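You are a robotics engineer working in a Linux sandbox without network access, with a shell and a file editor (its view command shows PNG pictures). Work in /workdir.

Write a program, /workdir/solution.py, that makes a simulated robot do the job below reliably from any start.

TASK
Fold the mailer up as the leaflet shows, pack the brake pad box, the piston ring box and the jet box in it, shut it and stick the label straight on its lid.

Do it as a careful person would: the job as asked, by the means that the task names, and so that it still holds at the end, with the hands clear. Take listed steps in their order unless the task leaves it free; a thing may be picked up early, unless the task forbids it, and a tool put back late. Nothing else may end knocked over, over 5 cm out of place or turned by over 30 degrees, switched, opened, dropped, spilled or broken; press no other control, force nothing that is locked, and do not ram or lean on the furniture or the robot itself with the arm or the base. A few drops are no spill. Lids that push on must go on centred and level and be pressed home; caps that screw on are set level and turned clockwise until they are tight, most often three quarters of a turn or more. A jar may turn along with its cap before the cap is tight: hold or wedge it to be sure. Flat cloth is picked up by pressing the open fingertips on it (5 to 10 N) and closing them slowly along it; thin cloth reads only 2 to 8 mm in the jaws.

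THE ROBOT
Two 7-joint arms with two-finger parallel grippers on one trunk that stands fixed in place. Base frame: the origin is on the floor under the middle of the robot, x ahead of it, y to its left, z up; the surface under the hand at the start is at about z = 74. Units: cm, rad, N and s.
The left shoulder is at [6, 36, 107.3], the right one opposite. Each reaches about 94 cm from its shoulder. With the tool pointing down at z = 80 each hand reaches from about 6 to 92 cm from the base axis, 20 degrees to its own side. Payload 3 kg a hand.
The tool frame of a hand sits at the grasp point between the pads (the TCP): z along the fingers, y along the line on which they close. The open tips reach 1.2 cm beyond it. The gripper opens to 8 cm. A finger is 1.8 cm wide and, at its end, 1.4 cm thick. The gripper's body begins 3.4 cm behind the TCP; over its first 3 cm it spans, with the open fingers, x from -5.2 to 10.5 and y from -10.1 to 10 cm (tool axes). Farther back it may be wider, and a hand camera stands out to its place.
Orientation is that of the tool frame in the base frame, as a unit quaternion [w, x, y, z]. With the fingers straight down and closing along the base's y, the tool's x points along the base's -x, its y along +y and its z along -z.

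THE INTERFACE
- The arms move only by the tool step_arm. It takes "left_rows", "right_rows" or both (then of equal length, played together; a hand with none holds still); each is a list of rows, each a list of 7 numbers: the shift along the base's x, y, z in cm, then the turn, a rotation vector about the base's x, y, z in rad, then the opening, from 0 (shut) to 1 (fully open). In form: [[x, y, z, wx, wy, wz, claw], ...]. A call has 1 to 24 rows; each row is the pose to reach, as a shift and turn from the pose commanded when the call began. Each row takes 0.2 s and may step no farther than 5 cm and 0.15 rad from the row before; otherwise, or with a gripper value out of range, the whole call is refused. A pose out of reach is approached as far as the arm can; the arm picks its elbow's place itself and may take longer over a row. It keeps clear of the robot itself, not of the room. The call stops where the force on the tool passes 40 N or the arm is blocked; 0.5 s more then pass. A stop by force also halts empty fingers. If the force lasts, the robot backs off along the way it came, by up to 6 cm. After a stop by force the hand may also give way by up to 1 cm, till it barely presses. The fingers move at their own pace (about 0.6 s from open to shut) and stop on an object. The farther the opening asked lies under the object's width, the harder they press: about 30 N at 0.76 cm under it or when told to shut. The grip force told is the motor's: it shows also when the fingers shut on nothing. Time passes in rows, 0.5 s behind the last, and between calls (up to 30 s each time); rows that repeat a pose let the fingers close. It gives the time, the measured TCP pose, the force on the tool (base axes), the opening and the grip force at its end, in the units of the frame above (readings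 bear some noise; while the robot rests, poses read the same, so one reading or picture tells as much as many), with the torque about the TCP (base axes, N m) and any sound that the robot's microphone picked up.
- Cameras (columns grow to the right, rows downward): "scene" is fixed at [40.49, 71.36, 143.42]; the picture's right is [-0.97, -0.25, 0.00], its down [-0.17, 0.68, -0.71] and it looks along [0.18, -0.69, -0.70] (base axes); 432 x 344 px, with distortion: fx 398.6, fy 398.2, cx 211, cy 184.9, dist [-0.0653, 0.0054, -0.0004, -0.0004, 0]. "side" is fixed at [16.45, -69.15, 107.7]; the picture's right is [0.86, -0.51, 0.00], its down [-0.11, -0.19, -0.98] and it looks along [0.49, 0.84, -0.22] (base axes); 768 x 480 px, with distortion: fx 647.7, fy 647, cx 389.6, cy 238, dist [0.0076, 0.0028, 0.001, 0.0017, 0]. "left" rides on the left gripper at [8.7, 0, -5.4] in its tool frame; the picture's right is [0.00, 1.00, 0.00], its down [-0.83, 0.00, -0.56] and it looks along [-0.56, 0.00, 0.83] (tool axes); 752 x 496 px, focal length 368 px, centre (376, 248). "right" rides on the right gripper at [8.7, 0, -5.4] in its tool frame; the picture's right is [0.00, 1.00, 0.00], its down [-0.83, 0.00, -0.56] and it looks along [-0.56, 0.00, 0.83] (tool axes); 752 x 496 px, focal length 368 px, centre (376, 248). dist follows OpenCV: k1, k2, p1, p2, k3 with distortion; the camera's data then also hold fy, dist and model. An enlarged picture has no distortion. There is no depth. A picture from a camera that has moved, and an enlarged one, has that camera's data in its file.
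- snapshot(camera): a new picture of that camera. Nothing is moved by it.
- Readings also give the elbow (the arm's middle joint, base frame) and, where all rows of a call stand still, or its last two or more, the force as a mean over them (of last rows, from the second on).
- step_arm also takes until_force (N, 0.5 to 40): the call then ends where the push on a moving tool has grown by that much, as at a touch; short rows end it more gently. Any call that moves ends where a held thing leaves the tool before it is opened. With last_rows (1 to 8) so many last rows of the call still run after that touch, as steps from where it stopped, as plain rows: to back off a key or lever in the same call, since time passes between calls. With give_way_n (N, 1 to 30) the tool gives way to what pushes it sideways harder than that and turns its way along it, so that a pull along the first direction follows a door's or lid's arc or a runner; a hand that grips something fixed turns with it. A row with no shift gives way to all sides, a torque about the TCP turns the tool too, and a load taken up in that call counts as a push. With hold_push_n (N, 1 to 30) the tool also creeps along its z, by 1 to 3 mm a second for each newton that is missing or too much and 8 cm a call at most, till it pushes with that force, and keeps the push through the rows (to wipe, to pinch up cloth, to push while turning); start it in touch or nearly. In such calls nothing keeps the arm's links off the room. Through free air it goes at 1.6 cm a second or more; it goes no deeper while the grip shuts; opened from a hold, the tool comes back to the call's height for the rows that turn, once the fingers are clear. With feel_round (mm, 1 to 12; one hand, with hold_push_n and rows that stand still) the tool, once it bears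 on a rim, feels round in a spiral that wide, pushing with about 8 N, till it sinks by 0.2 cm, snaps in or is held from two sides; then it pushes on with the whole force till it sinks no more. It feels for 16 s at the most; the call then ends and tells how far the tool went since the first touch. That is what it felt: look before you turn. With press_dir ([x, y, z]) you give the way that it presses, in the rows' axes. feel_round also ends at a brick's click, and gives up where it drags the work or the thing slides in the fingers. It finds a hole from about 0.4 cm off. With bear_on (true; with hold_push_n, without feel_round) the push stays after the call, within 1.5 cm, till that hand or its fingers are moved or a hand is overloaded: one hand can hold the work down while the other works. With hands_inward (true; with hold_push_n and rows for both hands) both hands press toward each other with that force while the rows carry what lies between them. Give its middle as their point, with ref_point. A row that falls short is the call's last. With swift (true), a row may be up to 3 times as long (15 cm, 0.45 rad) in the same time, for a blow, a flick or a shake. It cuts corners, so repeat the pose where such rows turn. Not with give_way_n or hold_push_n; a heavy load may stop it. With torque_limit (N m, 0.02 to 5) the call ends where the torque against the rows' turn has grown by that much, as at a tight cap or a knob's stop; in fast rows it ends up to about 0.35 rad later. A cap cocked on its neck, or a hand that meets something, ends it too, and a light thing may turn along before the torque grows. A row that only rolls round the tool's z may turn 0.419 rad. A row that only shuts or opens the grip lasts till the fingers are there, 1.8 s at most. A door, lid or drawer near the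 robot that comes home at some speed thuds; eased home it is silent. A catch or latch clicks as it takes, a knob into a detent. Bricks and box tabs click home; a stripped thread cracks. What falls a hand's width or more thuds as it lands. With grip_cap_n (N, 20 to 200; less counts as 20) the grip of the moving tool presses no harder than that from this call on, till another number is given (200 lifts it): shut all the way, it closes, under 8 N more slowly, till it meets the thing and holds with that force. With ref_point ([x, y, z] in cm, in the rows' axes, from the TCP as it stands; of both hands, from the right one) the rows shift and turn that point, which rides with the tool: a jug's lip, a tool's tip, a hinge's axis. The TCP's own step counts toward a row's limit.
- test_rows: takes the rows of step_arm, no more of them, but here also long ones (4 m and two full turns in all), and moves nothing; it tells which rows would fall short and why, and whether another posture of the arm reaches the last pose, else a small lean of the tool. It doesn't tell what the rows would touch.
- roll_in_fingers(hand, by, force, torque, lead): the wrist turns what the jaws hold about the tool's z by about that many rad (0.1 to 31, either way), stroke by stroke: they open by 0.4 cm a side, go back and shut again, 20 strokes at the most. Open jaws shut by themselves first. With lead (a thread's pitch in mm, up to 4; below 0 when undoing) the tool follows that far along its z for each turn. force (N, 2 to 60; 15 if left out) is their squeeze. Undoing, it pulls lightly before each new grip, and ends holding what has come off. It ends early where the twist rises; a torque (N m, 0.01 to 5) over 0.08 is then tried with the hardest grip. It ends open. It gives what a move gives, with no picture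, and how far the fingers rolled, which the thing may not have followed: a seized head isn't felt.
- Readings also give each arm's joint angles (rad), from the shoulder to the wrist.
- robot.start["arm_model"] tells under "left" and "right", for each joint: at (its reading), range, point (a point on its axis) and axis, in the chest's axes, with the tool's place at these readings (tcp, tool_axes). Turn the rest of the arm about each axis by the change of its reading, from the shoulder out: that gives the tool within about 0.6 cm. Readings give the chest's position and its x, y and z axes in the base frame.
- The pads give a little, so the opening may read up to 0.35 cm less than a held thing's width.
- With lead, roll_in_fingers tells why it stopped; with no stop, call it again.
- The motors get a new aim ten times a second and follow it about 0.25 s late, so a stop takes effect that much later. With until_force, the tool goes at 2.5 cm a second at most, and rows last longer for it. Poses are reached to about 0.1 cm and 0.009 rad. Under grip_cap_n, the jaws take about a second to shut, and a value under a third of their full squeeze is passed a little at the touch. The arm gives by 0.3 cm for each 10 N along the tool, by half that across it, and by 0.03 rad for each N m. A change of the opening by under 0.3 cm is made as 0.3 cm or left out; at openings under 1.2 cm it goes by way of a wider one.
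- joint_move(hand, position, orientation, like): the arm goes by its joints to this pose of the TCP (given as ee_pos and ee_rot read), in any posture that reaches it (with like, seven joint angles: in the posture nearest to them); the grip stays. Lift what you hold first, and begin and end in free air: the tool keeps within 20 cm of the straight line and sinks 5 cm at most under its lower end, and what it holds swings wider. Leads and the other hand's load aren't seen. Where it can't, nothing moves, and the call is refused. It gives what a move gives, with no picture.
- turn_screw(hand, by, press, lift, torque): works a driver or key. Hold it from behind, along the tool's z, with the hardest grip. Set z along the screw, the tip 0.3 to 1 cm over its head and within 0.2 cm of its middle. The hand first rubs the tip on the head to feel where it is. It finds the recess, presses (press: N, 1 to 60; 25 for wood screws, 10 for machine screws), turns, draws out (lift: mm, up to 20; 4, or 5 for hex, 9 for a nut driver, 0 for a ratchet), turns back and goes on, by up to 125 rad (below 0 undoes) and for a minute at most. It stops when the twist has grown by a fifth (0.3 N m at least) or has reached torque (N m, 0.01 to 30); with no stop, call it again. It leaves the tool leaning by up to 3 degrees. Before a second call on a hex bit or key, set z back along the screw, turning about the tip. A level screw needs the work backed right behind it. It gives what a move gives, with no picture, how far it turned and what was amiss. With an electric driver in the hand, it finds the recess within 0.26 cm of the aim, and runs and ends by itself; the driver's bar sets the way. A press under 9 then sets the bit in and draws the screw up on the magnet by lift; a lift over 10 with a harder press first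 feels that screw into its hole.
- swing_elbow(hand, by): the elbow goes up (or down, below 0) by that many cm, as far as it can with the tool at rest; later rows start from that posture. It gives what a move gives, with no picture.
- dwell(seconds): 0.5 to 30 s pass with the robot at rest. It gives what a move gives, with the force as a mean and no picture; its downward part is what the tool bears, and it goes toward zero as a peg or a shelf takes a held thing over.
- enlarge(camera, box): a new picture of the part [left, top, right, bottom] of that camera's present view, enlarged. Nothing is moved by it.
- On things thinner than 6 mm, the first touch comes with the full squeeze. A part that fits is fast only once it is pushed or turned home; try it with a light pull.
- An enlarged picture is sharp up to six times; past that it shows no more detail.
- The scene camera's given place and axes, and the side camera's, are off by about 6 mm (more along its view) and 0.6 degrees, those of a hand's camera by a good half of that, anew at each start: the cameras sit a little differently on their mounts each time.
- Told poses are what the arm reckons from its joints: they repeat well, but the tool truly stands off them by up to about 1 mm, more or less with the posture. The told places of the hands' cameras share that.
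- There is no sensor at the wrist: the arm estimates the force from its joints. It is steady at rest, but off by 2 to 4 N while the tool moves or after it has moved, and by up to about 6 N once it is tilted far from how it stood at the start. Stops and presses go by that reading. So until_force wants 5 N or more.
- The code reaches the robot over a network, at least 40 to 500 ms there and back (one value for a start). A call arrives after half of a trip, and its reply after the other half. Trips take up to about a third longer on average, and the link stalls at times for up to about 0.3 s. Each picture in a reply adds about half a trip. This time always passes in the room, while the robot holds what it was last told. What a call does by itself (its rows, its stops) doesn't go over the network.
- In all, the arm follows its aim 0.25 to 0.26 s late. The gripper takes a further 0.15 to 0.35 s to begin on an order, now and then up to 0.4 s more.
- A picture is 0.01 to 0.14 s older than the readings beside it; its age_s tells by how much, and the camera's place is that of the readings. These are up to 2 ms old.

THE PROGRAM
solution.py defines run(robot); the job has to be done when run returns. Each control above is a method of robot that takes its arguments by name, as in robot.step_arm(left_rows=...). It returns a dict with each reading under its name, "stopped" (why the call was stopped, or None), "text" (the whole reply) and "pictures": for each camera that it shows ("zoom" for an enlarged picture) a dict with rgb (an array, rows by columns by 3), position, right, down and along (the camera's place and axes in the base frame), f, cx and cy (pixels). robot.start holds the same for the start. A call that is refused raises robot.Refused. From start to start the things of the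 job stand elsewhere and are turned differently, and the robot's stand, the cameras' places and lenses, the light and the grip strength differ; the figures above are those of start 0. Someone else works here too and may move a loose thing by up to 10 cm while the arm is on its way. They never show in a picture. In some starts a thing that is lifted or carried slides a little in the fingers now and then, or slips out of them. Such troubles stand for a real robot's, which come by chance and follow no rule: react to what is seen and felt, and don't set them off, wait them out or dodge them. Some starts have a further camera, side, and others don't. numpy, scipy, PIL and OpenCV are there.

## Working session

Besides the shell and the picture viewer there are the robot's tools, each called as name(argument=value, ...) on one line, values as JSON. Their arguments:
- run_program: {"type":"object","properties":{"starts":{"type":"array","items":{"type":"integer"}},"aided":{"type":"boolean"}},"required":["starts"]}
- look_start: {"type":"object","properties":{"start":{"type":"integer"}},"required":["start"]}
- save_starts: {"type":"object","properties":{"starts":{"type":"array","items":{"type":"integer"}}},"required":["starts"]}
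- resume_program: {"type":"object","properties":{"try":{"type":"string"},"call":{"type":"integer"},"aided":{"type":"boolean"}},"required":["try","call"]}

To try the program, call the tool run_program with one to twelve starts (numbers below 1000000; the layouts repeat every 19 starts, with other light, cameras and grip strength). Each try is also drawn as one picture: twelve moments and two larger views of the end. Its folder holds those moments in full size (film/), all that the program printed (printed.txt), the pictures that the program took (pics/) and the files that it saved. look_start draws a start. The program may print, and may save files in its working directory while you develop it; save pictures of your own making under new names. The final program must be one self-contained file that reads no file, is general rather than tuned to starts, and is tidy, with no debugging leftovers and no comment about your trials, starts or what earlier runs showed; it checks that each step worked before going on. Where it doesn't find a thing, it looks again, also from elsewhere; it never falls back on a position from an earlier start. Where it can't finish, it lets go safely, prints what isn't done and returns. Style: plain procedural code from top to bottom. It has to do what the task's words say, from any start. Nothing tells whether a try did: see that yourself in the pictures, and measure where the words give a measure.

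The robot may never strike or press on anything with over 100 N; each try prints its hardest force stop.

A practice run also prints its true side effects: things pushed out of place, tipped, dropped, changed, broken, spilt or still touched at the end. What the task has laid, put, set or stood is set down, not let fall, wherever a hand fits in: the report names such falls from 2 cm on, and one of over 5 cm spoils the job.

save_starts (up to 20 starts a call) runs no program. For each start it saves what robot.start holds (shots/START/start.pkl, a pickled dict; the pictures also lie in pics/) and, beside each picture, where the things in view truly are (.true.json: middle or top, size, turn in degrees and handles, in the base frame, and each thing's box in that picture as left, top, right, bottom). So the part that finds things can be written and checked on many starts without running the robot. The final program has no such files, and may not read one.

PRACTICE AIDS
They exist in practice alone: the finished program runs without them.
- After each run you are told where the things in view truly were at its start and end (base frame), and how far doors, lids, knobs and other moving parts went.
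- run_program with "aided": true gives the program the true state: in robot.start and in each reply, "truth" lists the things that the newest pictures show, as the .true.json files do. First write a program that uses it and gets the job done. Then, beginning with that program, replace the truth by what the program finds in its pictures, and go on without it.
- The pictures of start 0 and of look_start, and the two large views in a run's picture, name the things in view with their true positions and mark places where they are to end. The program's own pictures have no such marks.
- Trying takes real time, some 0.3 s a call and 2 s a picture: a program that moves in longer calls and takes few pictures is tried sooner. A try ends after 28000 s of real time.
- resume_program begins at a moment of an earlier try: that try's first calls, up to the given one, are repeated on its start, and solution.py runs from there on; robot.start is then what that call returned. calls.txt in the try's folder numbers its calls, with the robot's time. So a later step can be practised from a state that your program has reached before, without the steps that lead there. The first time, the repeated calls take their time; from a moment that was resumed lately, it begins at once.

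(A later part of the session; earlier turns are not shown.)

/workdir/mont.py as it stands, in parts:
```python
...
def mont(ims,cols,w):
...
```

View /workdir/runs/108_start151/film.png

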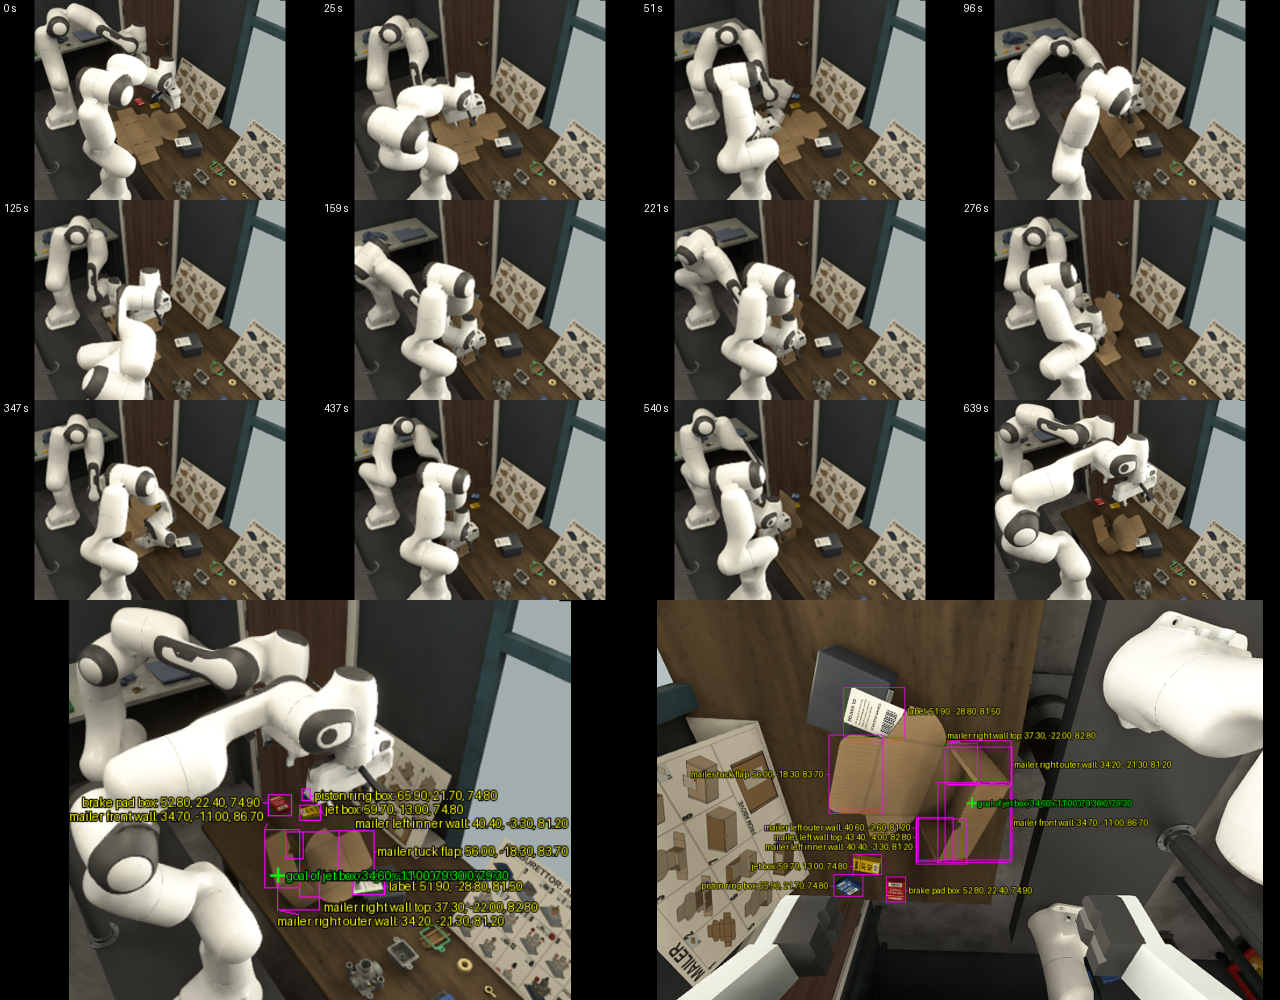

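```bash
cd /workdir && tail -32 runs/108_start151/calls.txt; ls runs/108_start151/pics | tail -8; cat probe.py; cat mont.py
```

```text
223 578.9 s step_arm
224 583.6 s step_arm
225 585.9 s step_arm
226 591.1 s step_arm
227 593.0 s step_arm
228 595.7 s step_arm
229 599.2 s step_arm
230 602.7 s step_arm
231 603.6 s step_arm
232 605.2 s step_arm
233 606.5 s step_arm
234 609.8 s step_arm
235 612.5 s step_arm
236 614.3 s step_arm
237 616.0 s step_arm
238 618.3 s step_arm
239 619.2 s step_arm
240 621.5 s joint_move
241 624.7 s step_arm
242 624.9 s snapshot
243 626.0 s step_arm
244 626.1 s snapshot
245 627.4 s step_arm
246 627.6 s snapshot
247 629.0 s step_arm
248 629.1 s snapshot
249 630.5 s step_arm
250 632.3 s step_arm
251 634.0 s step_arm
252 635.1 s step_arm
253 636.9 s step_arm
254 638.6 s step_arm
284_left.json
284_left.png
286_left.json
286_left.png
288_left.json
288_left.png
290_left.json
290_left.png
import numpy as np, cv2
def run(robot):
    t = robot.start["text"]
    print(" | ".join(l for l in t.split("\n") if not l.startswith(("chest", "truth", "left_wrist", "right_wrist", "left_ee_rot", "right_ee_rot", "left_elbow", "right_elbow")))[:900])
    ims = [cv2.resize(robot.snapshot(camera=c)["pictures"][c]["rgb"], (640, 420)) for c in ("left", "right", "scene", "side")]
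    cv2.imwrite("p.jpg", np.vstack([np.hstack(ims[:2]), np.hstack(ims[2:])])[:, :, ::-1])
import sys,pickle,numpy as np,cv2
def mont(ims,cols,w):
    out=[]
    for im in ims:
        h=int(w*0.66)
        s=min(w/im.shape[1],h/im.shape[0])
        r=cv2.resize(im,None,fx=s,fy=s,interpolation=cv2.INTER_AREA)
        c=np.zeros((h,w,3),np.uint8); c[:r.shape[0],:r.shape[1]]=r[:h,:w]; out.append(c)
    while len(out)%cols: out.append(np.zeros_like(out[0]))
    return np.vstack([np.hstack(out[i:i+cols]) for i in range(0,len(out),cols)])
if __name__=='__main__':
    for cam in ['scene','side','left','right']:
        ims=[pickle.load(open(f'shots/{s}/start.pkl','rb'))['pictures'][cam]['rgb'][:,:,::-1] for s in range(19)]
        cv2.imwrite(f'v/all_{cam}.png',mont(ims,4,480))
```

```bash
cd /workdir && cp probe.py solution.py
```

```text
(no output)
```

resume_program(try="108_start151", call=236, aided=true)

```text
start 151: the program ran to its end; ended at 615 s after 4 calls; force stops 0; side effects: parcel front is still touched; picture: runs/109_start151/film.png
truly, at the start (base frame, cm): mailer middle [36.3, -1.9, 74.1], turned -100.0 degrees; brake pad box middle [52.8, 22.4, 74.9], turned -3.0 degrees; mailer inside top [36.7, -1.9, 74.3], turned -100.0 degrees; piston ring box middle [65.9, 21.7, 74.8], turned -139.0 degrees; jet box middle [59.7, 13.0, 74.8], turned -101.0 degrees; label middle [51.9, -28.8, 81.5], turned -112.0 degrees; mailer right lid wing middle [53.3, -16.4, 74.1], turned to 0.0 degrees (shut 90.0, open 0.0); mailer right back ear middle [43.6, -15.6, 74.1], turned to 0.0 degrees (shut 90.0, open 0.0); label feeder middle [55.6, -30.3, 77.7], turned -112.0 degrees; mailer lid middle [55.2, -5.2, 74.1], turned to -0.0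 degrees (shut 90.0, open 0.0); mailer back wall middle [45.9, -3.6, 74.1], turned to -0.0 degrees (shut 90.0, open 0.0); mailer right outer wall middle [34.0, -15.1, 74.1], turned to 0.0 degrees (shut 90.0, open 0.0); mailer right wall top middle [33.3, -18.9, 74.1], turned to 0.0 degrees (shut 90.0, open 0.0); mailer tuck flap middle [64.3, -6.8, 74.1], turned to -0.0 degrees (shut 90.0, open 0.0); mailer right inner wall middle [32.6, -22.7, 74.1], turned to 0.0 degrees (shut 90.0, open 0.0); mailer left inner wall middle [39.9, 18.9, 74.1], turned to 0.0 degrees (shut 90.0, open 0.0)
truly, at the end (base frame, cm): mailer middle [40.5, -9.6, 74.2], turned -87.0 degrees; brake pad box middle [52.8, 22.4, 74.9], turned -3.0 degrees; mailer inside top [40.9, -9.6, 74.3], turned -87.0 degrees; piston ring box middle [65.9, 21.7, 74.8], turned -139.0 degrees; jet box middle [59.7, 13.0, 74.8], turned -101.0 degrees; label middle [51.9, -28.8, 81.5], turned -112.0 degrees; mailer right front ear middle [37.7, -19.3, 77.6], turned to 89.9 degrees (shut 90.0, open 0.0); mailer front wall middle [34.4, -10.0, 77.7], turned to 90.5 degrees (shut 90.0, open 0.0); mailer right inner wall middle [41.1, -18.7, 77.8], turned to 90.3 degrees (shut 90.0, open 0.0); mailer right wall top middle [41.1, -19.1, 81.3], turned to 89.1 degrees (shut 90.0, open 0.0); mailer right outer wall middle [41.1, -19.5, 77.7], turned to 89.6 degrees (shut 90.0, open 0.0); mailer right back ear middle [44.5, -18.9, 77.6], turned to 89.6 degrees (shut 90.0, open 0.0); mailer back wall middle [46.7, -9.3, 77.7], turned to 89.6 degrees (shut 90.0, open 0.0); mailer right lid wing middle [47.5, -20.6, 87.3], turned to -0.8 degrees (shut 90.0, open 0.0); mailer lid middle [46.8, -9.3, 87.2], turned to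 -0.2 degrees (shut 90.0, open 0.0); mailer left inner wall middle [40.0, -0.5, 77.8], turned to 90.0 degrees (shut 90.0, open 0.0)
truly, parts that move: mailer right lid wing turns from 90 (shut) to 0 (open) degrees: 0 at the start, -5.4 to 0.1 on the way, -0.8 at the end; mailer right back ear turns from 90 (shut) to 0 (open) degrees: 0 at the start, 0 to 172 on the way, 89.6 at the end; mailer lid turns from 90 (shut) to 0 (open) degrees: -0 at the start, -7.8 to 2.9 on the way, -0.2 at the end; mailer back wall turns from 90 (shut) to 0 (open) degrees: -0 at the start, -0 to 133.6 on the way, 89.6 at the end; mailer right outer wall turns from 90 (shut) to 0 (open) degrees: 0 at the start, -0.7 to 90.5 on the way, 89.6 at the end; mailer right wall top turns from 90 (shut) to 0 (open) degrees: 0 at the start, -0.3 to 99.1 on the way, 89.1 at the end; mailer tuck flap turns from 90 (shut) to 0 (open) degrees: -0 at the start, -0 to 0.1 on the way, 0 at the end; mailer right inner wall turns from 90 (shut) to 0 (open) degrees: 0 at the start, 0 to 110 on the way, 90.3 at the end
clock: 614.3 | left_ee_pos: [34.69, 25.02, 108.01] | left_contact_force: [1.1, 0.0, 1.2] | left_mean force: [0.93, -0.04, 1.29] | left_opening: 7.96 | left_finger_force: 0.1 | left_joint angles: [0.778, -0.848, -0.367, 2.735, -0.284, 1.236, -0.885] | right_ee_pos: [33.0, -17.03, 79.81] | right_contact_force: [0.6, 0.9, -0.1] | right_mean force: [0.47, 0.58, 0.49] | right_opening: 3.95 | right_finger_force: 0.0 | right_joint angles: [1.346, 0.154, -0.578, 2.887, 0.569, 0.154, -1.417] | right joints allow a turn about the tool's z of: [4.014, -3.491]
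```

View /workdir/runs/109_start151/p.jpg

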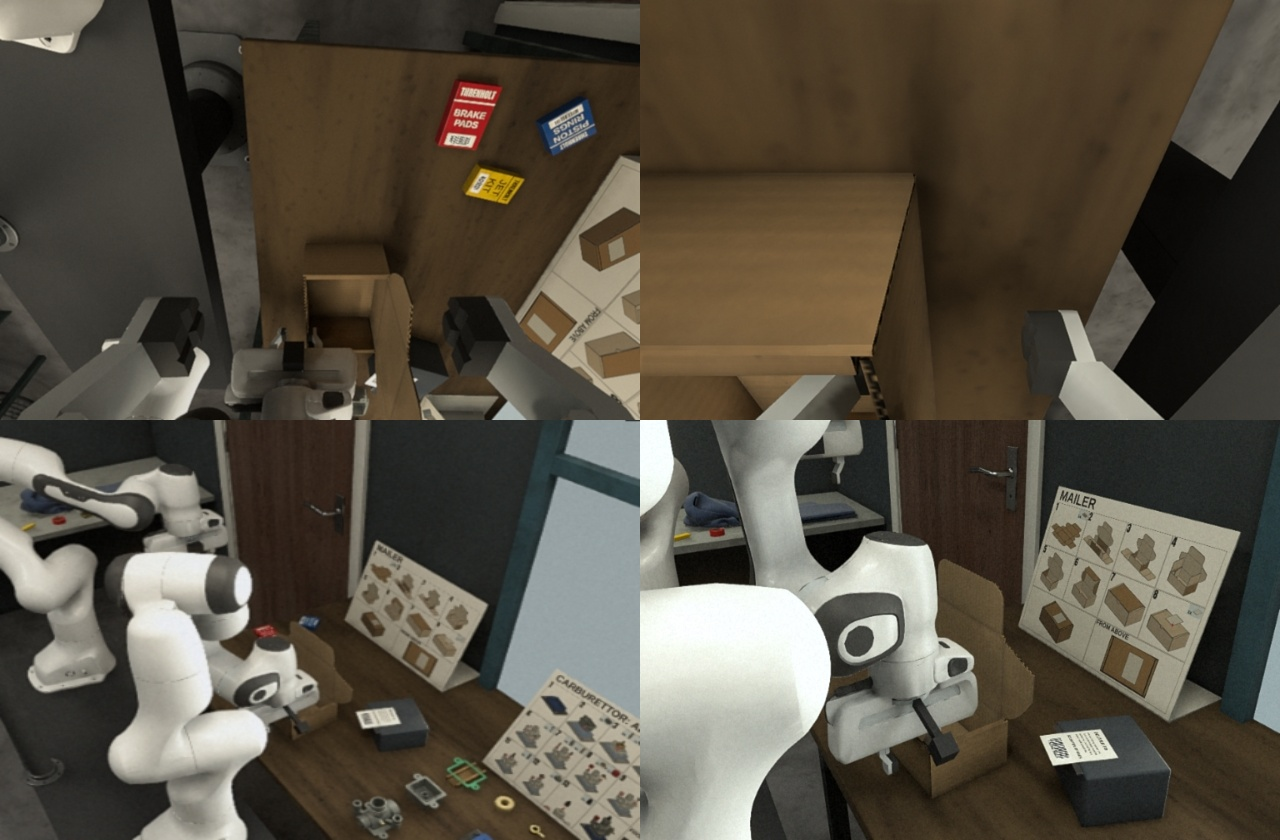

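resume_program(try="108_start151", call=237, aided=true)

```text
start 151: the program ran to its end; ended at 617 s after 4 calls; force stops 0; side effects: parcel front is still touched; picture: runs/110_start151/film.png
truly, at the start (base frame, cm): mailer middle [36.3, -1.9, 74.1], turned -100.0 degrees; brake pad box middle [52.8, 22.4, 74.9], turned -3.0 degrees; mailer inside top [36.7, -1.9, 74.3], turned -100.0 degrees; piston ring box middle [65.9, 21.7, 74.8], turned -139.0 degrees; jet box middle [59.7, 13.0, 74.8], turned -101.0 degrees; label middle [51.9, -28.8, 81.5], turned -112.0 degrees; mailer right lid wing middle [53.3, -16.4, 74.1], turned to 0.0 degrees (shut 90.0, open 0.0); mailer right back ear middle [43.6, -15.6, 74.1], turned to 0.0 degrees (shut 90.0, open 0.0); label feeder middle [55.6, -30.3, 77.7], turned -112.0 degrees; mailer lid middle [55.2, -5.2, 74.1], turned to -0.0 degrees (shut 90.0, open 0.0); mailer back wall middle [45.9, -3.6, 74.1], turned to -0.0 degrees (shut 90.0, open 0.0); mailer right outer wall middle [34.0, -15.1, 74.1], turned to 0.0 degrees (shut 90.0, open 0.0); mailer right wall top middle [33.3, -18.9, 74.1], turned to 0.0 degrees (shut 90.0, open 0.0); mailer tuck flap middle [64.3, -6.8, 74.1], turned to -0.0 degrees (shut 90.0, open 0.0); mailer right inner wall middle [32.6, -22.7, 74.1], turned to 0.0 degrees (shut 90.0, open 0.0); mailer left inner wall middle [39.9, 18.9, 74.1], turned to 0.0 degrees (shut 90.0, open 0.0)
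truly, at the end (base frame, cm): mailer middle [34.5, -10.1, 79.8], turned -106.0 degrees; brake pad box middle [52.8, 22.4, 74.9], turned -3.0 degrees; piston ring box middle [65.9, 21.7, 74.8], turned -139.0 degrees; jet box middle [59.7, 13.0, 74.8], turned -101.0 degrees; label middle [51.9, -28.8, 81.5], turned -112.0 degrees; mailer right front ear middle [32.7, -19.0, 85.3], turned to 89.9 degrees (shut 90.0, open 0.0); mailer right inner wall middle [34.9, -19.5, 82.7], turned to 90.3 degrees (shut 90.0, open 0.0); mailer right wall top middle [37.5, -20.4, 84.8], turned to 89.1 degrees (shut 90.0, open 0.0); mailer right outer wall middle [34.6, -20.1, 82.7], turned to 89.6 degrees (shut 90.0, open 0.0); mailer front wall middle [33.9, -9.3, 86.8], turned to 89.8 degrees (shut 90.0, open 0.0); mailer back wall middle [40.7, -12.1, 77.0], turned to 89.5 degrees (shut 90.0, open 0.0); mailer right lid wing middle [45.3, -24.7, 83.3], turned to -0.8 degrees (shut 90.0, open 0.0); mailer lid middle [48.4, -13.8, 82.4], turned to -2.0 degrees (shut 90.0, open 0.0); mailer left inner wall middle [39.8, -1.9, 81.2], turned to 90.1 degrees (shut 90.0, open 0.0); mailer left wall top middle [42.7, -2.2, 83.2], turned to 89.4 degrees (shut 90.0, open 0.0); mailer left outer wall middle [40.0, -1.2, 81.1], turned to 89.6 degrees (shut 90.0, open 0.0)
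truly, parts that move: mailer right lid wing turns from 90 (shut) to 0 (open) degrees: 0 at the start, -0.8 to 0 on the way, -0.8 at the end; mailer right back ear turns from 90 (shut) to 0 (open) degrees: 0 at the start, 0 to 89.6 on the way, 89.6 at the end; mailer lid turns from 90 (shut) to 0 (open) degrees: -0 at the start, -2 to -0 on the way, -2 at the end; mailer back wall turns from 90 (shut) to 0 (open) degrees: -0 at the start, -0 to 89.6 on the way, 89.5 at the end; mailer right outer wall turns from 90 (shut) to 0 (open) degrees: 0 at the start, 0 to 89.6 on the way, 89.6 at the end; mailer right wall top turns from 90 (shut) to 0 (open) degrees: 0 at the start, 0 to 89.1 on the way, 89.1 at the end; mailer tuck flap turns from 90 (shut) to 0 (open) degrees: -0 at the start, -0 to -0 on the way, 0 at the end; mailer right inner wall turns from 90 (shut) to 0 (open) degrees: 0 at the start, 0 to 90.3 on the way, 90.3 at the end
clock: 616.0 | left_ee_pos: [34.71, 24.99, 108.04] | left_contact_force: [0.3, -0.8, 2.5] | left_opening: 7.96 | left_finger_force: 0.1 | left_joint angles: [0.778, -0.846, -0.367, 2.735, -0.284, 1.236, -0.887] | right_ee_pos: [32.98, -17.06, 88.69] | right_contact_force: [0.4, 1.5, -1.9] | right_opening: 3.95 | right_finger_force: 0.4 | right_joint angles: [1.349, -0.372, -0.878, 2.913, -0.569, 0.553, -0.62] | right joints allow a turn about the tool's z of: [2.967, -3.491]
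```

```bash
cd /workdir && cp bak/final_107.py solution.py && cat src/f_shut.py; cat src/z_dev.py
```

```text
# ---------------------------------------------------------------- shutting

LID_AT = 6.4  # Where the upright lid stands along the mailer.
WING_DRIFT = 0.4  # How far the mailer gives way while its wings are folded.


def move_mailer_in():
    """Slide the packed mailer to where both arms can work on its lid, well away from the feeder."""
    x, y, z = job["box"][:3, 3]
    place = upright(max(x, 46), max(y, job["label"][1, 3] + 30, -2), z, yaw_of(job["edge"]))
    if np.linalg.norm(place[:2, 3] - (x, y)) > 2.5:
        hold_front_wall(RIGHT)
        slide_mailer(RIGHT, shift(x - place[0, 3], 0, 0) @ place)
        note("slid y", pic=False)
        slide_mailer(RIGHT, place)
        let_go_of_front_wall(RIGHT)
        look_into_mailer(LEFT)
        go_park(LEFT)


def hold_flap(hand):
    """Pinch the tuck flap from above, near the wing that the other hand is going to fold."""
    grip = in_box(tool((LID_AT, -4 * hand, 21.7 + TIP), -Z, hand * Y))
    go({hand: [park(hand), (shift(0, 0, 7) @ grip, 6)]})
    go({hand: grip}, step=1.0)
    go({hand: [(None, 1.3)] * 3})
    pinch(hand, 1, "the tuck flap")


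def let_go_of_flap(hand):
    go({hand: [(None, 1.5), (None, 5), (None, 5), shift(0, 0, 8) @ aim[hand]]}, step=1.5)


def beside_lid(hand, front, rear, y):
    """A hand that comes in level from its side, with its pads at these places along the mailer."""
    return in_box(tool(((front + rear) / 2, y * hand, 13.6), (0, -hand * cos(8), -sin(8)), Z) @ shift(0, 0, -TIP)), rear - front


def wing_way(hand):
    """One finger leads the wing round its crease while the other stays behind the lid."""
    way = []
    for angle in range(0, 161, 5):
        radius = np.interp(angle, (60, 130), (4.2, 2.9))
        front = LID_AT - radius * sin(angle) + 0.15 * cos(angle) + FINGER * np.clip((100 - angle) / 25, 0, 1)
        rear = max(front + 1.3, LID_AT + np.interp(angle, (110, 150), (1.4, 0.2)))
        way.append(beside_lid(hand, front, rear, WING_Y + radius * cos(angle) + 0.15 * sin(angle)))
    return way


def fold_wing(hand):
    outside, behind = (beside_lid(hand, 9.0, 10.3, y) for y in (18, 12.9))
    go({hand: [park(hand), (shift(*(4 * hand * job["box"][:3, 1] + 6 * Z)) @ outside[0], 1.3), outside]})
    go({hand: behind}, step=2)
    way = wing_way(hand)
    go({hand: way[:19]}, step=0.5)
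    go({hand: way[19:]}, step=0.25)


def release_wing(hand):
    go({hand: wing_way(hand)[:17:-1]}, step=0.4)
    go({hand: shift(*(5 * hand * job["box"][:3, 1])) @ aim[hand]}, step=1.5)
    go({hand: shift(*(6 * hand * job["box"][:3, 1] + 8 * Z)) @ aim[hand]})
    go_park(hand)
    note("wing set")


def fold_wings():
    """Fold both wings in; the right hand stays on its wing and keeps the lid upright."""
    hold_flap(RIGHT)
    fold_wing(LEFT)
    go({LEFT: beside_lid(LEFT, LID_AT - 1.15, LID_AT + 0.15, 5.3)}, step=0.25)
    wait(8)
    note("wing held")
    release_wing(LEFT)
    let_go_of_flap(RIGHT)
    go_park(RIGHT)
    hold_flap(LEFT)
    fold_wing(RIGHT)
    go({RIGHT: beside_lid(RIGHT, LID_AT - 0.8, LID_AT + 0.5, 6.0)})
    pinch(RIGHT, 2, "a wing")
    let_go_of_flap(LEFT)
    job["box"] = in_box(shift(WING_DRIFT, 0, 0))


def lid_frame(lid):
    """The lid's frame when it has come this far from upright: x runs to the flap's crease, z out of its inner face."""
    return turn(Y, -lid, vec(HALF_DEPTH + 0.1, 0, 7.26)) @ shift(HALF_DEPTH + 0.15, 0, 7.26) @ turn(Y, -89)


def over_flap(hand, lid, flap, room=0.0, radius=4.2):
    """The hand across the flap's crease: one fingertip on the flap, the other this far off the lid."""
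    across, along = vec(sin(33), 0, cos(33)), vec(-cos(33), 0, sin(33))
    touch = vec(12 + radius * cos(flap) + 0.15 * sin(flap), -2 * hand, radius * sin(flap) - 0.15 * cos(flap))
    pad = touch - across * FINGER * np.clip((65 - flap) / 20, 0, 1)
    width = max(1.3, (pad[2] + 0.15 + room) / cos(33))
    return in_box(lid_frame(lid) @ tool(pad - across * width / 2, along, hand * Y) @ shift(0, 0, -TIP)), width


def fold_flap(hand):
    behind = shift(*(1.5 * job["box"][:3, 0])) @ over_flap(hand, 0, 0)[0]
    go({hand: [(shift(0, 0, 7) @ behind, 1.3), behind]})
    go({hand: [over_flap(hand, 0, flap, 1.5) for flap in range(0, 91, 5)]}, step=0.4)
    closing = ((96, 1.5), (102, 1.2), (108, 0.8), (110, 0.4), (110, 0.2), (110, 0.2))
    go({hand: [over_flap(hand, 0, flap, room) for flap, room in closing]}, step=0.3)
    note("flap 110")


def hold_side_wall(hand):
    """Press on the outer edge of a side wall's top, leaning out of the lid's way."""
    spot = in_box(tool((-0.5, 10.05 * hand, RIM - 0.1), (0, -hand * sin(40), -cos(40)), hand * Y)) @ shift(0, 0, -TIP)
    outward = hand * job["box"][:3, 1]
    go({hand: [(shift(*(6 * outward + 10 * Z)) @ spot, 4.5), shift(*(1.5 * outward + 3 * Z)) @ spot]})
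    press_down(hand, spot, 10)
    note("wall held", at=(0, 0, 11), r=16)


def lower_lid(hand):
    """Lead the flap in behind the front wall; where it lands on that wall, lift it and push it farther in."""
    hold_side_wall(-hand)
    go({hand: [over_flap(hand, lid, 117, -0.2) for lid in range(2, 51, 2)]}, step=0.4)
    note("lid 50", at=(0, 0, 11), r=16)
    for _ in range(4):
        if move({hand: [over_flap(hand, lid, 117, -0.2) for lid in range(52, 67, 2)]}, step=0.4, until_force=10):
            note("lid 66", at=(0, 0, 11), r=16)
            leave(-hand, -2 * hand * job["box"][:3, 1] + 3 * Z)
            go({-hand: shift(*(-5 * hand * job["box"][:3, 1] + 8 * Z)) @ aim[-hand]})
            go_park(-hand)
            return
        note("flap touched", at=(0, 0, 11), r=16)
        go({hand: over_flap(hand, 50, 117, -0.2)}, step=0.4)
        job["box"] = in_box(shift(0.3, 0, 0))
        go({hand: over_flap(hand, 50, 117, -0.2)}, step=0.4)
    raise Failed("the tuck flap did not go in")


def on_lid(hand, lid, tilt, width, radius=8.4):
    """The hand with its rear fingertip on the lid and the other out in front of it."""
    tip = apply(lid_frame(lid), (radius, -2 * hand, -CARD / 2))
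    return in_box(tool(tip, (sin(tilt), 0, -cos(tilt)), hand * Y) @ shift(0, -hand * width / 2, -TIP)), width


def push_lid_down(hand):
    """Press the lid home; the fingertips then stand lower than the tops of the side walls."""
    go({hand: [on_lid(hand, 67, 20, 5.0), on_lid(hand, 69, 10, 5.5), on_lid(hand, 72, 0, 6.2)]}, step=0.4, spin=0.05)
    go({hand: [on_lid(hand, lid, 0, 6.2) for lid in range(74, 87, 2)]}, step=0.3)
    for push in (12, 18, 25):
        move({hand: shift(0, 0, -1.5) @ on_lid(hand, 86, 0, 6.2)[0]}, step=0.1, until_force=push)
        height = measured(hand)[2, 3] - TIP - job["box"][2, 3]
        note("lid down", z=height)
        wait(3)
        go({hand: shift(0, 0, 2.5) @ aim[hand]}, step=1)
        if height < RIM:
            go({hand: shift(0, 0, 12) @ aim[hand]})
            note("lid free")
            return
    raise Failed("the lid did not go down")


# ---------------------------------------------------------------- dev only
import pickle, base64, zlib, traceback
np.set_printoptions(precision=1, suppress=True, linewidth=200)
_print = print
def print(*a):
    with open("log.txt", "a") as f: _print(*a, file=f)
    if str(a[0]).startswith(("FAILED", "Not", "DONE")) or DEV.get("loud"): _print(*a)
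DEV = {"n": 0, "ims": [], "cams": {}}
ABBR = {"front wall": "F", "back wall": "B", "lid": "lid", "tuck flap": "flap"}
for _s in ("left", "right"):
    for _k, _v in (("front ear", "fe"), ("back ear", "be"), ("outer wall", "o"), ("wall top", "t"), ("inner wall", "i"), ("lid wing", "w")):
        ABBR[_s + " " + _k] = _s[0].upper() + _v


class Counter:
    def __init__(self, robot): self.r = robot; self.Refused = robot.Refused; self.start = robot.start
    def __getattr__(self, name):
        def call(**kw):
            out = getattr(self.r, name)(**kw); DEV["n"] += 1
            if name in ("step_arm", "joint_move", "swing_elbow"):
                with open("joints.txt", "a") as f:
                    _print(DEV["n"], traceback.extract_stack()[-4].name, *np.round(np.concatenate([out[h + k] for h in ("left", "right") for k in ("_joint angles", "_ee_pos", "_ee_rot")]), 3).tolist(), file=f)
                lines = [l for l in out["text"].split("\n") if l and not l.startswith(("clock", "left_", "right_", "chest", "left joints", "right joints", "truth"))]
                t = " ".join(lines)
                if (out["stopped"] and "until_force" not in kw) or any(w in t for w in ("short", "sound", "heard", "click", "thud")):
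                    print("  #%d" % DEV["n"], (out["stopped"] or "")[:70], t.replace(out["stopped"] or "@", "").replace("; the commanded pose is now the measured one", "")[:200])
            return out
        return call


def note(tag, pic=True, at=(0, 0, 7), r=22, **kw):
    if not DEV.get("notes", True): return
    robot = state["robot"]; name = DEV.get("cam", "side")
    c = DEV["cams"].get(name) or DEV["cams"]["scene"]; name = name if name in DEV["cams"] else "scene"
    p = apply(job["box"], at) - c["position"]; z = p @ c["along"]
    u = vec(c["cx"] + c["f"] * (p @ c["right"]) / z, c["cy"] + c["f"] * (p @ c["down"]) / z); s = r * c["f"] / z
    H, W = c["size"]; b = [max(0, u[0] - s), max(0, u[1] - s * .68), min(W, u[0] + s), min(H, u[1] + s * .68)]
    o = robot.enlarge(camera=name, box=[int(x) for x in b]); tr = o.get("truth", []); DEV["truth"] = {t["name"]: t for t in tr}
    txt = " ".join("%s=%.0f" % (ABBR.get(t["name"][7:], t["name"]), t["now"]) for t in sorted(tr, key=lambda t: t["name"]) if abs(t.get("now", 0)) > 1.5)
    txt = " ".join(w for w in txt.split() if w not in ("Li=98", "Ri=98", "Lo=90", "Ro=90", "Lt=81", "Rt=81", "Lbe=90", "Rbe=90", "Lfe=90", "Rfe=90", "F=90"))
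    m = DEV["truth"].get("mailer")
    if m: txt += " M=%s" % np.array([*apply(inverse(job["box"]), m["centre"]), wrap(m["yaw"] + 90 - yaw_of(job["box"]), 180), m["tilt"]])
    if m and DEV.get("boxes"):
        F = upright(*m["centre"][:2], 74, yaw_of(job["box"]) + wrap(m["yaw"] + 90 - yaw_of(job["box"]), 180))
        txt += " " + " ".join("%s%s" % (k[0], np.round(apply(inverse(F), DEV["truth"][k]["centre"]), 2).tolist()) for k in CARTONS if k in DEV["truth"] and in_mailer(DEV["truth"][k]["centre"]))
    print("[%d] %s: %s | L%s %.2f R%s %.2f" % (DEV["n"], tag, txt, np.round(force(LEFT)).astype(int), opening(LEFT), np.round(force(RIGHT)).astype(int), opening(RIGHT)),
          *["%s=%s" % (k, np.round(v, 2)) for k, v in kw.items()])
    save_ck(str(DEV["n"]))
    if pic:
        im = cv2.resize(np.ascontiguousarray(o["pictures"]["zoom"]["rgb"][:, :, ::-1]), (440, 300), interpolation=cv2.INTER_AREA)
        cv2.putText(im, "%d %s" % (DEV["n"], tag), (4, 16), 0, 0.55, (0, 255, 255), 1, cv2.LINE_AA)
        DEV["ims"].append(im); k = (len(DEV["ims"]) - 1) // 9; I = DEV["ims"][k * 9:]; I = I + [I[0] * 0] * (-len(I) % 3)
        cv2.imwrite("m%d.jpg" % k, np.vstack([np.hstack(I[i:i + 3]) for i in range(0, len(I), 3)]))


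def run(robot):
    if RESUME:
        ck = pickle.loads(zlib.decompress(base64.b64decode(RESUME)))
        DEV.update(n=ck["n"], cams=ck["cams"]); begin(Counter(robot))
        job.update(ck["job"]); mount.update(ck["mount"]); aim.update(ck["aim"]); jaws.update(ck["jaws"]); pins.update(ck.get("pins", {}))
    else:
        for k in ("side", "scene"):
            p = robot.start["pictures"].get(k)
            if p: DEV["cams"][k] = {**{q: np.array(p[q], float) for q in ("position", "right", "down", "along", "f", "cx", "cy")}, "size": p["rgb"].shape[:2]}
        begin(Counter(robot))
    DEV.update(OPTS)
    for name in STAGES:
        try: eval(name if "(" in name else name + "()")
        except (Failed, robot.Refused) as e:
            print("FAILED in", name, e, [f.lineno for f in traceback.extract_tb(e.__traceback__)][2:]); DEV["notes"] = True; note("failed"); return
        save_ck("".join(ch for ch in name.replace(" ", "2") if ch.isalnum() or ch in "_-"))


    print("DONE", DEV["n"])


def save_ck(name):
    pickle.dump(dict(n=DEV["n"], cams=DEV["cams"], job={k: v for k, v in job.items() if k != "survey"}, mount=mount, aim=aim, jaws=jaws, pins=pins), open("ck_%s.pkl" % name, "wb"))


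def arms(tag=""):
    r = state["reply"]
    print(tag, *["%s j%s e%s f%s" % (n[0], np.round(r[n + "_joint angles"], 2).tolist(), np.round(r[n + "_elbow"]).astype(int), np.round(r[n + "_contact_force"]).astype(int)) for n in ("left", "right")])
```

```bash
cd /workdir && tail -75 runs/108_start146/calls.txt | awk '{printf "%s %s %s | ", $1,$2,$4} END{print ""}'; ls runs/108_start146/pics/*.png | tail -8
```

```text
370 884.5 step_arm | 371 887.6 step_arm | 372 890.9 step_arm | 373 891.1 snapshot | 374 894.7 step_arm | 375 897.5 step_arm | 376 899.6 step_arm | 377 901.5 step_arm | 378 902.9 step_arm | 379 907.6 step_arm | 380 910.3 step_arm | 381 911.8 step_arm | 382 916.5 step_arm | 383 917.9 step_arm | 384 922.3 step_arm | 385 923.6 step_arm | 386 932.4 dwell | 387 936.8 step_arm | 388 938.3 step_arm | 389 939.6 step_arm | 390 944.4 step_arm | 391 946.5 step_arm | 392 949.7 step_arm | 393 952.2 step_arm | 394 955.1 step_arm | 395 957.3 step_arm | 396 960.6 step_arm | 397 961.9 step_arm | 398 966.8 step_arm | 399 969.5 step_arm | 400 970.8 step_arm | 401 976.1 step_arm | 402 977.5 step_arm | 403 982.4 step_arm | 404 983.3 step_arm | 405 984.9 step_arm | 406 988.0 step_arm | 407 990.1 step_arm | 408 994.9 step_arm | 409 996.0 step_arm | 410 999.0 step_arm | 411 1003.5 step_arm | 412 1005.0 step_arm | 413 1006.4 step_arm | 414 1011.2 step_arm | 415 1013.4 step_arm | 416 1016.6 step_arm | 417 1017.6 step_arm | 418 1020.6 step_arm | 419 1022.5 step_arm | 420 1027.3 step_arm | 421 1029.2 step_arm | 422 1031.5 step_arm | 423 1032.4 step_arm | 424 1034.6 step_arm | 425 1036.5 step_arm | 426 1039.8 step_arm | 427 1041.9 step_arm | 428 1044.0 step_arm | 429 1047.8 dwell | 430 1049.1 step_arm | 431 1053.8 step_arm | 432 1057.4 step_arm | 433 1061.1 dwell | 434 1062.4 step_arm |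 435 1067.2 step_arm | 436 1071.5 step_arm | 437 1075.2 dwell | 438 1076.5 step_arm | 439 1078.4 step_arm | 440 1080.4 step_arm | 441 1082.1 step_arm | 442 1084.0 step_arm | 443 1085.9 step_arm | 444 1087.6 step_arm | 
runs/108_start146/pics/368_left.png
runs/108_start146/pics/381_left.png
runs/108_start146/pics/384_left.png
runs/108_start146/pics/386_left.png
runs/108_start146/pics/388_left.png
runs/108_start146/pics/390_left.png
runs/108_start146/pics/409_left.png
runs/108_start146/pics/422_left.png
```

```bash
cd /workdir && python3 - <<'E'
from mont import *
import glob
fs=sorted(glob.glob('runs/108_start146/pics/*.png'))[-15:]
fs=[fs[i] for i in (-12,-8,-7,-2,-1)]+['runs/108_start146/film/'+f for f in sorted(__import__('os').listdir('runs/108_start146/film'))[-1:]]
ims=[]
for f in fs:
    im=cv2.imread(f); cv2.putText(im,f.split('/')[-1],(5,25),0,0.9,(0,255,255),2); ims.append(im)
cv2.imwrite('v/a.png',mont(ims,3,560))
E
grep -n "CARTONS =" -A3 src/*.py; sed -n 1,40p src/a_geom.py
```

```text
src/b_vision2.py:3:CARTONS = {"brake pad box": (7.8, 5.0, 1.8), "piston ring box": (5.2, 5.2, 1.6), "jet box": (4.2, 6.6, 1.7)}
src/b_vision2.py-4-LABEL = (8.5, 6.0, 0.0)
src/b_vision2.py-5-FEEDER_TOP = 7.5
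src/b_vision2.py-6-
"""Fold a mailer from its flat blank, pack three boxes, shut it and label it."""
import re

import cv2
import numpy as np
from scipy.optimize import least_squares
from scipy.signal import fftconvolve
from scipy.spatial.transform import Rotation

LEFT, RIGHT = 1, -1
NAME = {LEFT: "left", RIGHT: "right"}
X, Y, Z = np.eye(3)
CARD = 0.3
TIP = 1.2
FINGER = 1.4
SHOULDER = np.array((6.0, 36.0))


# ---------------------------------------------------------------- geometry

def vec(*values):
    return np.array(values, float)


def unit(v):
    return np.asarray(v, float) / np.linalg.norm(v)


def sin(degrees):
    return np.sin(np.radians(degrees))


def cos(degrees):
    return np.cos(np.radians(degrees))


def wrap(degrees, period=360):
    return (degrees + period / 2) % period - period / 2
```

View /workdir/v/a.png

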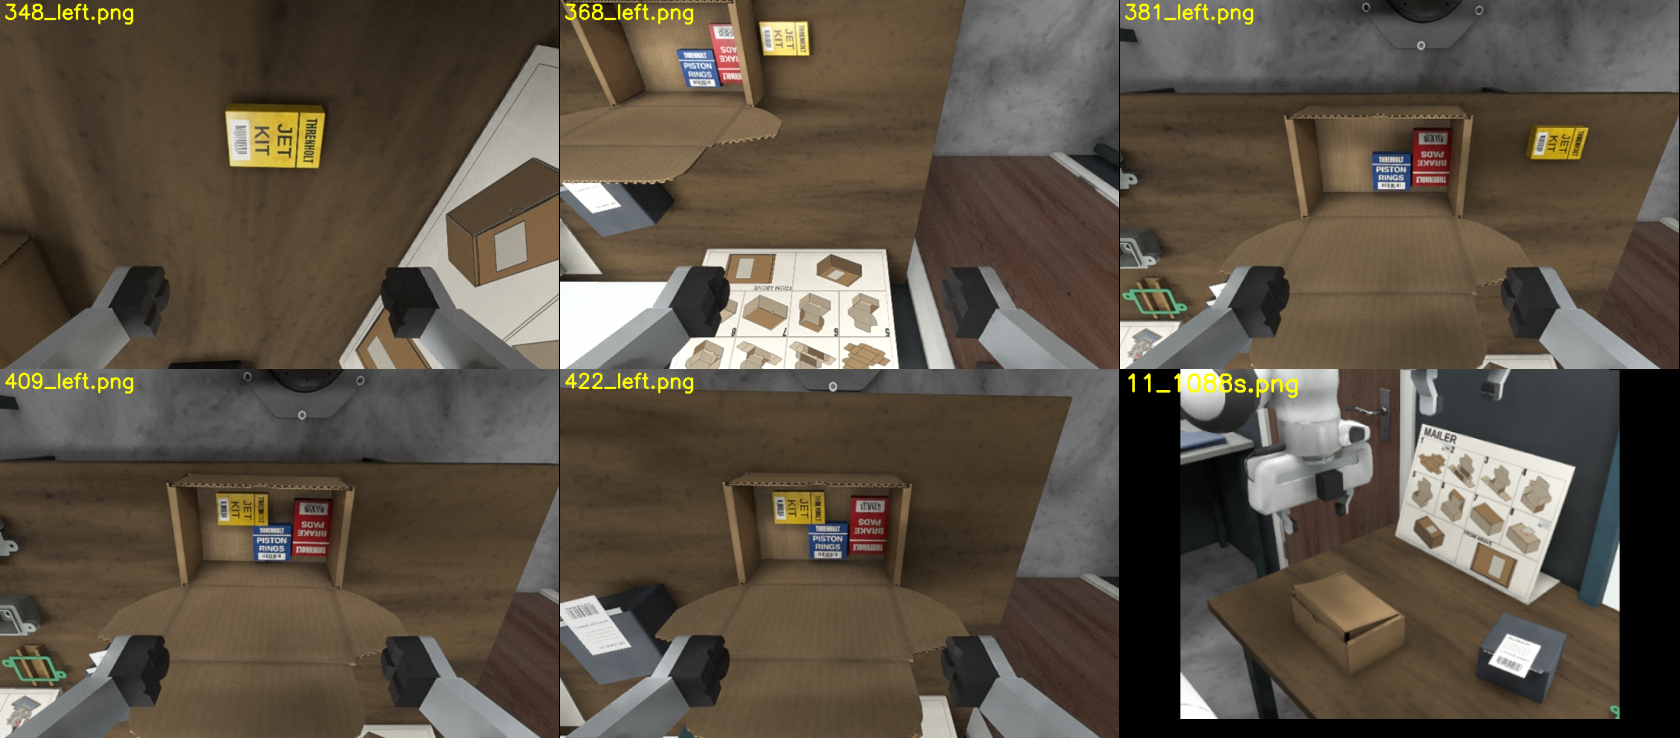

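```bash
cd /workdir && grep -n snapshot runs/108_start146/calls.txt | tail -32 | awk '{printf "%s %s | ", $1,$2} END{print ""}'; python3 - <<'E'
from mont import *
import glob
fs=sorted(glob.glob('runs/108_start146/pics/*.png'))[-26:-6]
ims=[]
for f in fs:
    im=cv2.imread(f); cv2.putText(im,f.split('/')[-1],(5,35),0,1.3,(0,255,255),2); ims.append(im)
cv2.imwrite('v/a.png',mont(ims,5,360))
E
sed -n 232,362p runs/108_start146/calls.txt | awk '{printf "%s %s %s|", $1,$2,substr($4,1,2)} END{print ""}'
```

```text
77:77 148.8 | 116:116 274.2 | 135:135 330.4 | 158:158 397.6 | 171:171 438.4 | 206:206 534.7 | 242:242 628.5 | 244:244 631.4 | 246:246 635.2 | 248:248 637.0 | 265:265 674.3 | 267:267 677.3 | 269:269 681.3 | 271:271 683.2 | 274:274 689.2 | 276:276 692.1 | 278:278 696.4 | 280:280 698.2 | 298:298 737.6 | 300:300 740.6 | 302:302 745.1 | 304:304 746.8 | 317:317 770.0 | 319:319 773.7 | 321:321 776.4 | 334:334 813.0 | 336:336 816.7 | 338:338 819.4 | 340:340 822.1 | 342:342 823.9 | 360:360 862.0 | 373:373 891.1 | 
232 610.6 st|233 611.6 st|234 613.6 jo|235 616.3 st|236 618.2 st|237 619.6 st|238 622.0 st|239 622.9 st|240 624.9 jo|241 628.3 st|242 628.5 sn|243 631.2 st|244 631.4 sn|245 634.9 st|246 635.2 sn|247 636.6 st|248 637.0 sn|249 638.3 st|250 639.8 st|251 641.3 st|252 643.2 st|253 644.5 st|254 649.3 st|255 652.8 st|256 654.9 st|257 658.2 st|258 659.1 st|259 660.7 st|260 662.8 st|261 665.6 st|262 669.7 st|263 670.7 jo|264 674.0 st|265 674.3 sn|266 677.1 st|267 677.3 sn|268 681.1 st|269 681.3 sn|270 683.0 st|271 683.2 sn|272 686.0 st|273 689.0 st|274 689.2 sn|275 691.9 st|276 692.1 sn|277 696.1 st|278 696.4 sn|279 698.0 st|280 698.2 sn|281 699.8 st|282 701.2 st|283 702.7 st|284 704.9 st|285 706.2 st|286 710.9 st|287 713.1 st|288 716.7 st|289 719.0 st|290 722.5 st|291 723.4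 st|292 725.3 st|293 727.4 st|294 729.6 st|295 733.0 st|296 734.0 jo|297 737.4 st|298 737.6 sn|299 740.4 st|300 740.6 sn|301 744.8 st|302 745.1 sn|303 746.6 st|304 746.8 sn|305 748.2 st|306 749.3 st|307 750.8 st|308 752.7 st|309 754.0 st|310 757.0 st|311 760.5 st|312 762.1 st|313 764.6 st|314 766.4 st|315 768.5 st|316 769.8 st|317 770.0 sn|318 773.5 st|319 773.7 sn|320 776.1 st|321 776.4 sn|322 782.2 st|323 786.9 st|324 787.8 st|325 790.0 st|326 791.9 st|327 795.6 st|328 796.8 st|329 798.5 st|330 802.8 st|331 804.5 st|332 809.3 jo|333 812.8 st|334 813.0 sn|335 816.5 st|336 816.7 sn|337 819.1 st|338 819.4 sn|339 821.9 st|340 822.1 sn|341 823.6 st|342 823.9 sn|343 825.2 st|344 826.3 st|345 827.9 st|346 829.8 st|347 831.3 st|348 836.0 st|349 837.4 st|350 841.0 st|351 843.3 st|352 846.6 st|353 848.0 st|354 849.5 st|355 851.6 st|356 853.9 st|357 857.2 st|358 858.3 jo|359 861.8 st|360 862.0 sn|361 865.8 st|362 868.9 st|
```

View /workdir/v/a.png

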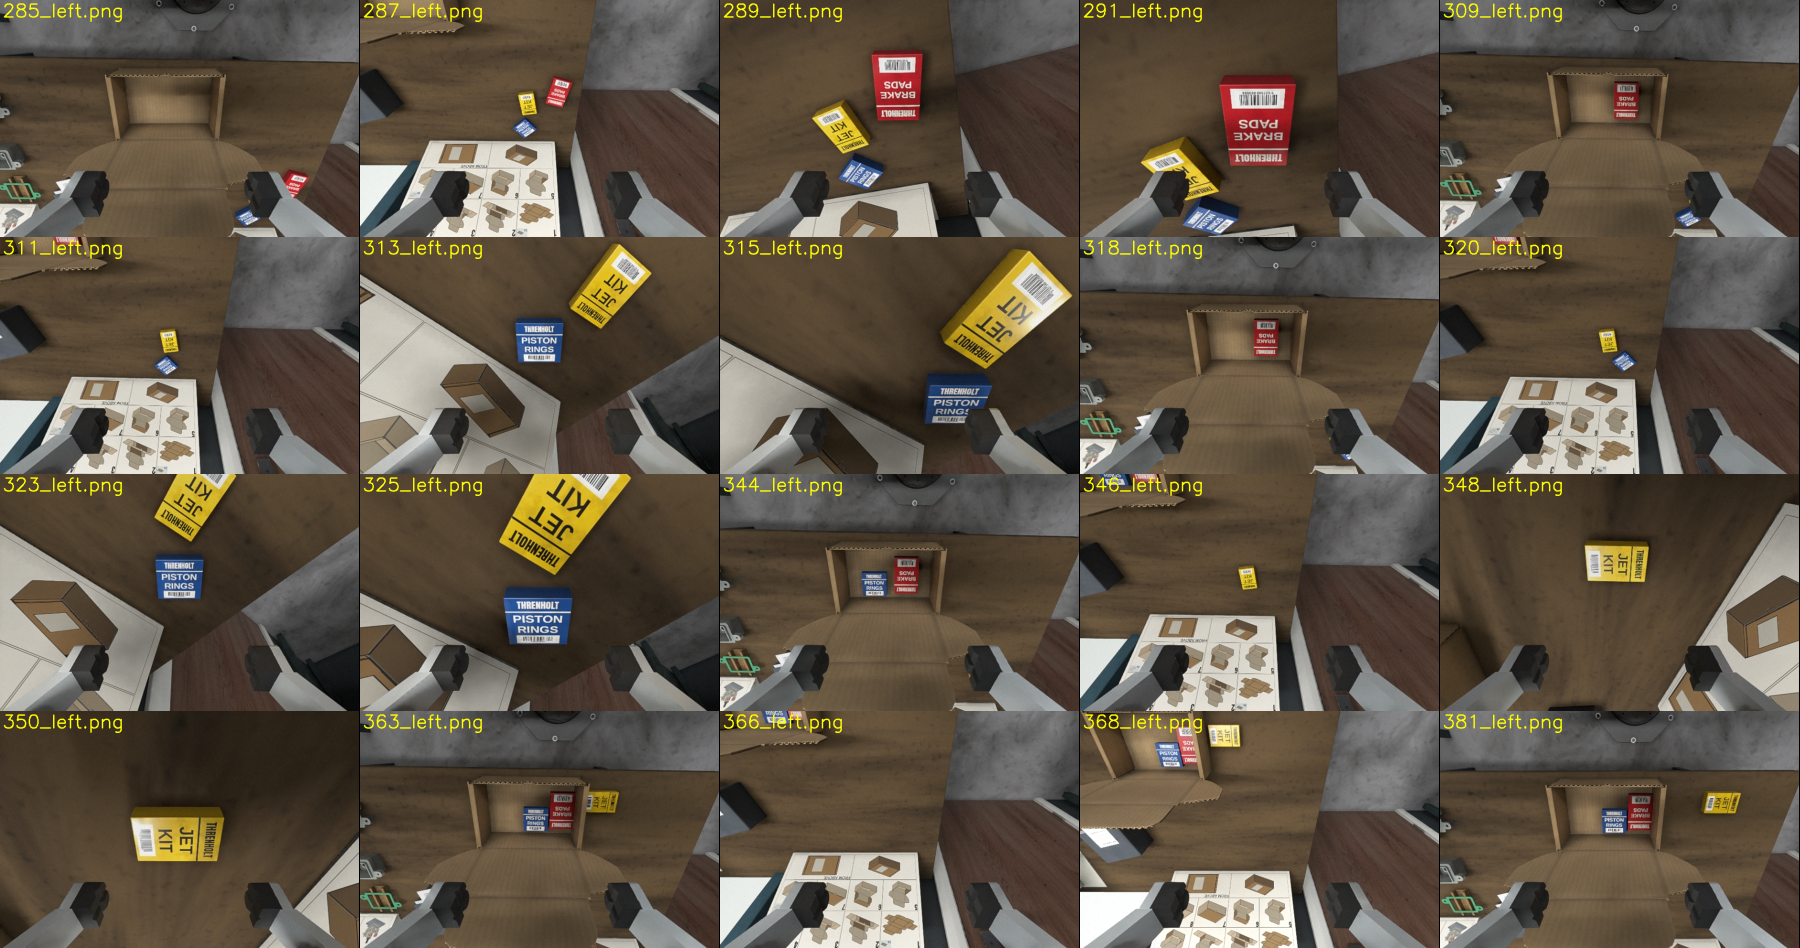

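```bash
cd /workdir && cp probe.py solution.py
```

```text
(no output)
```

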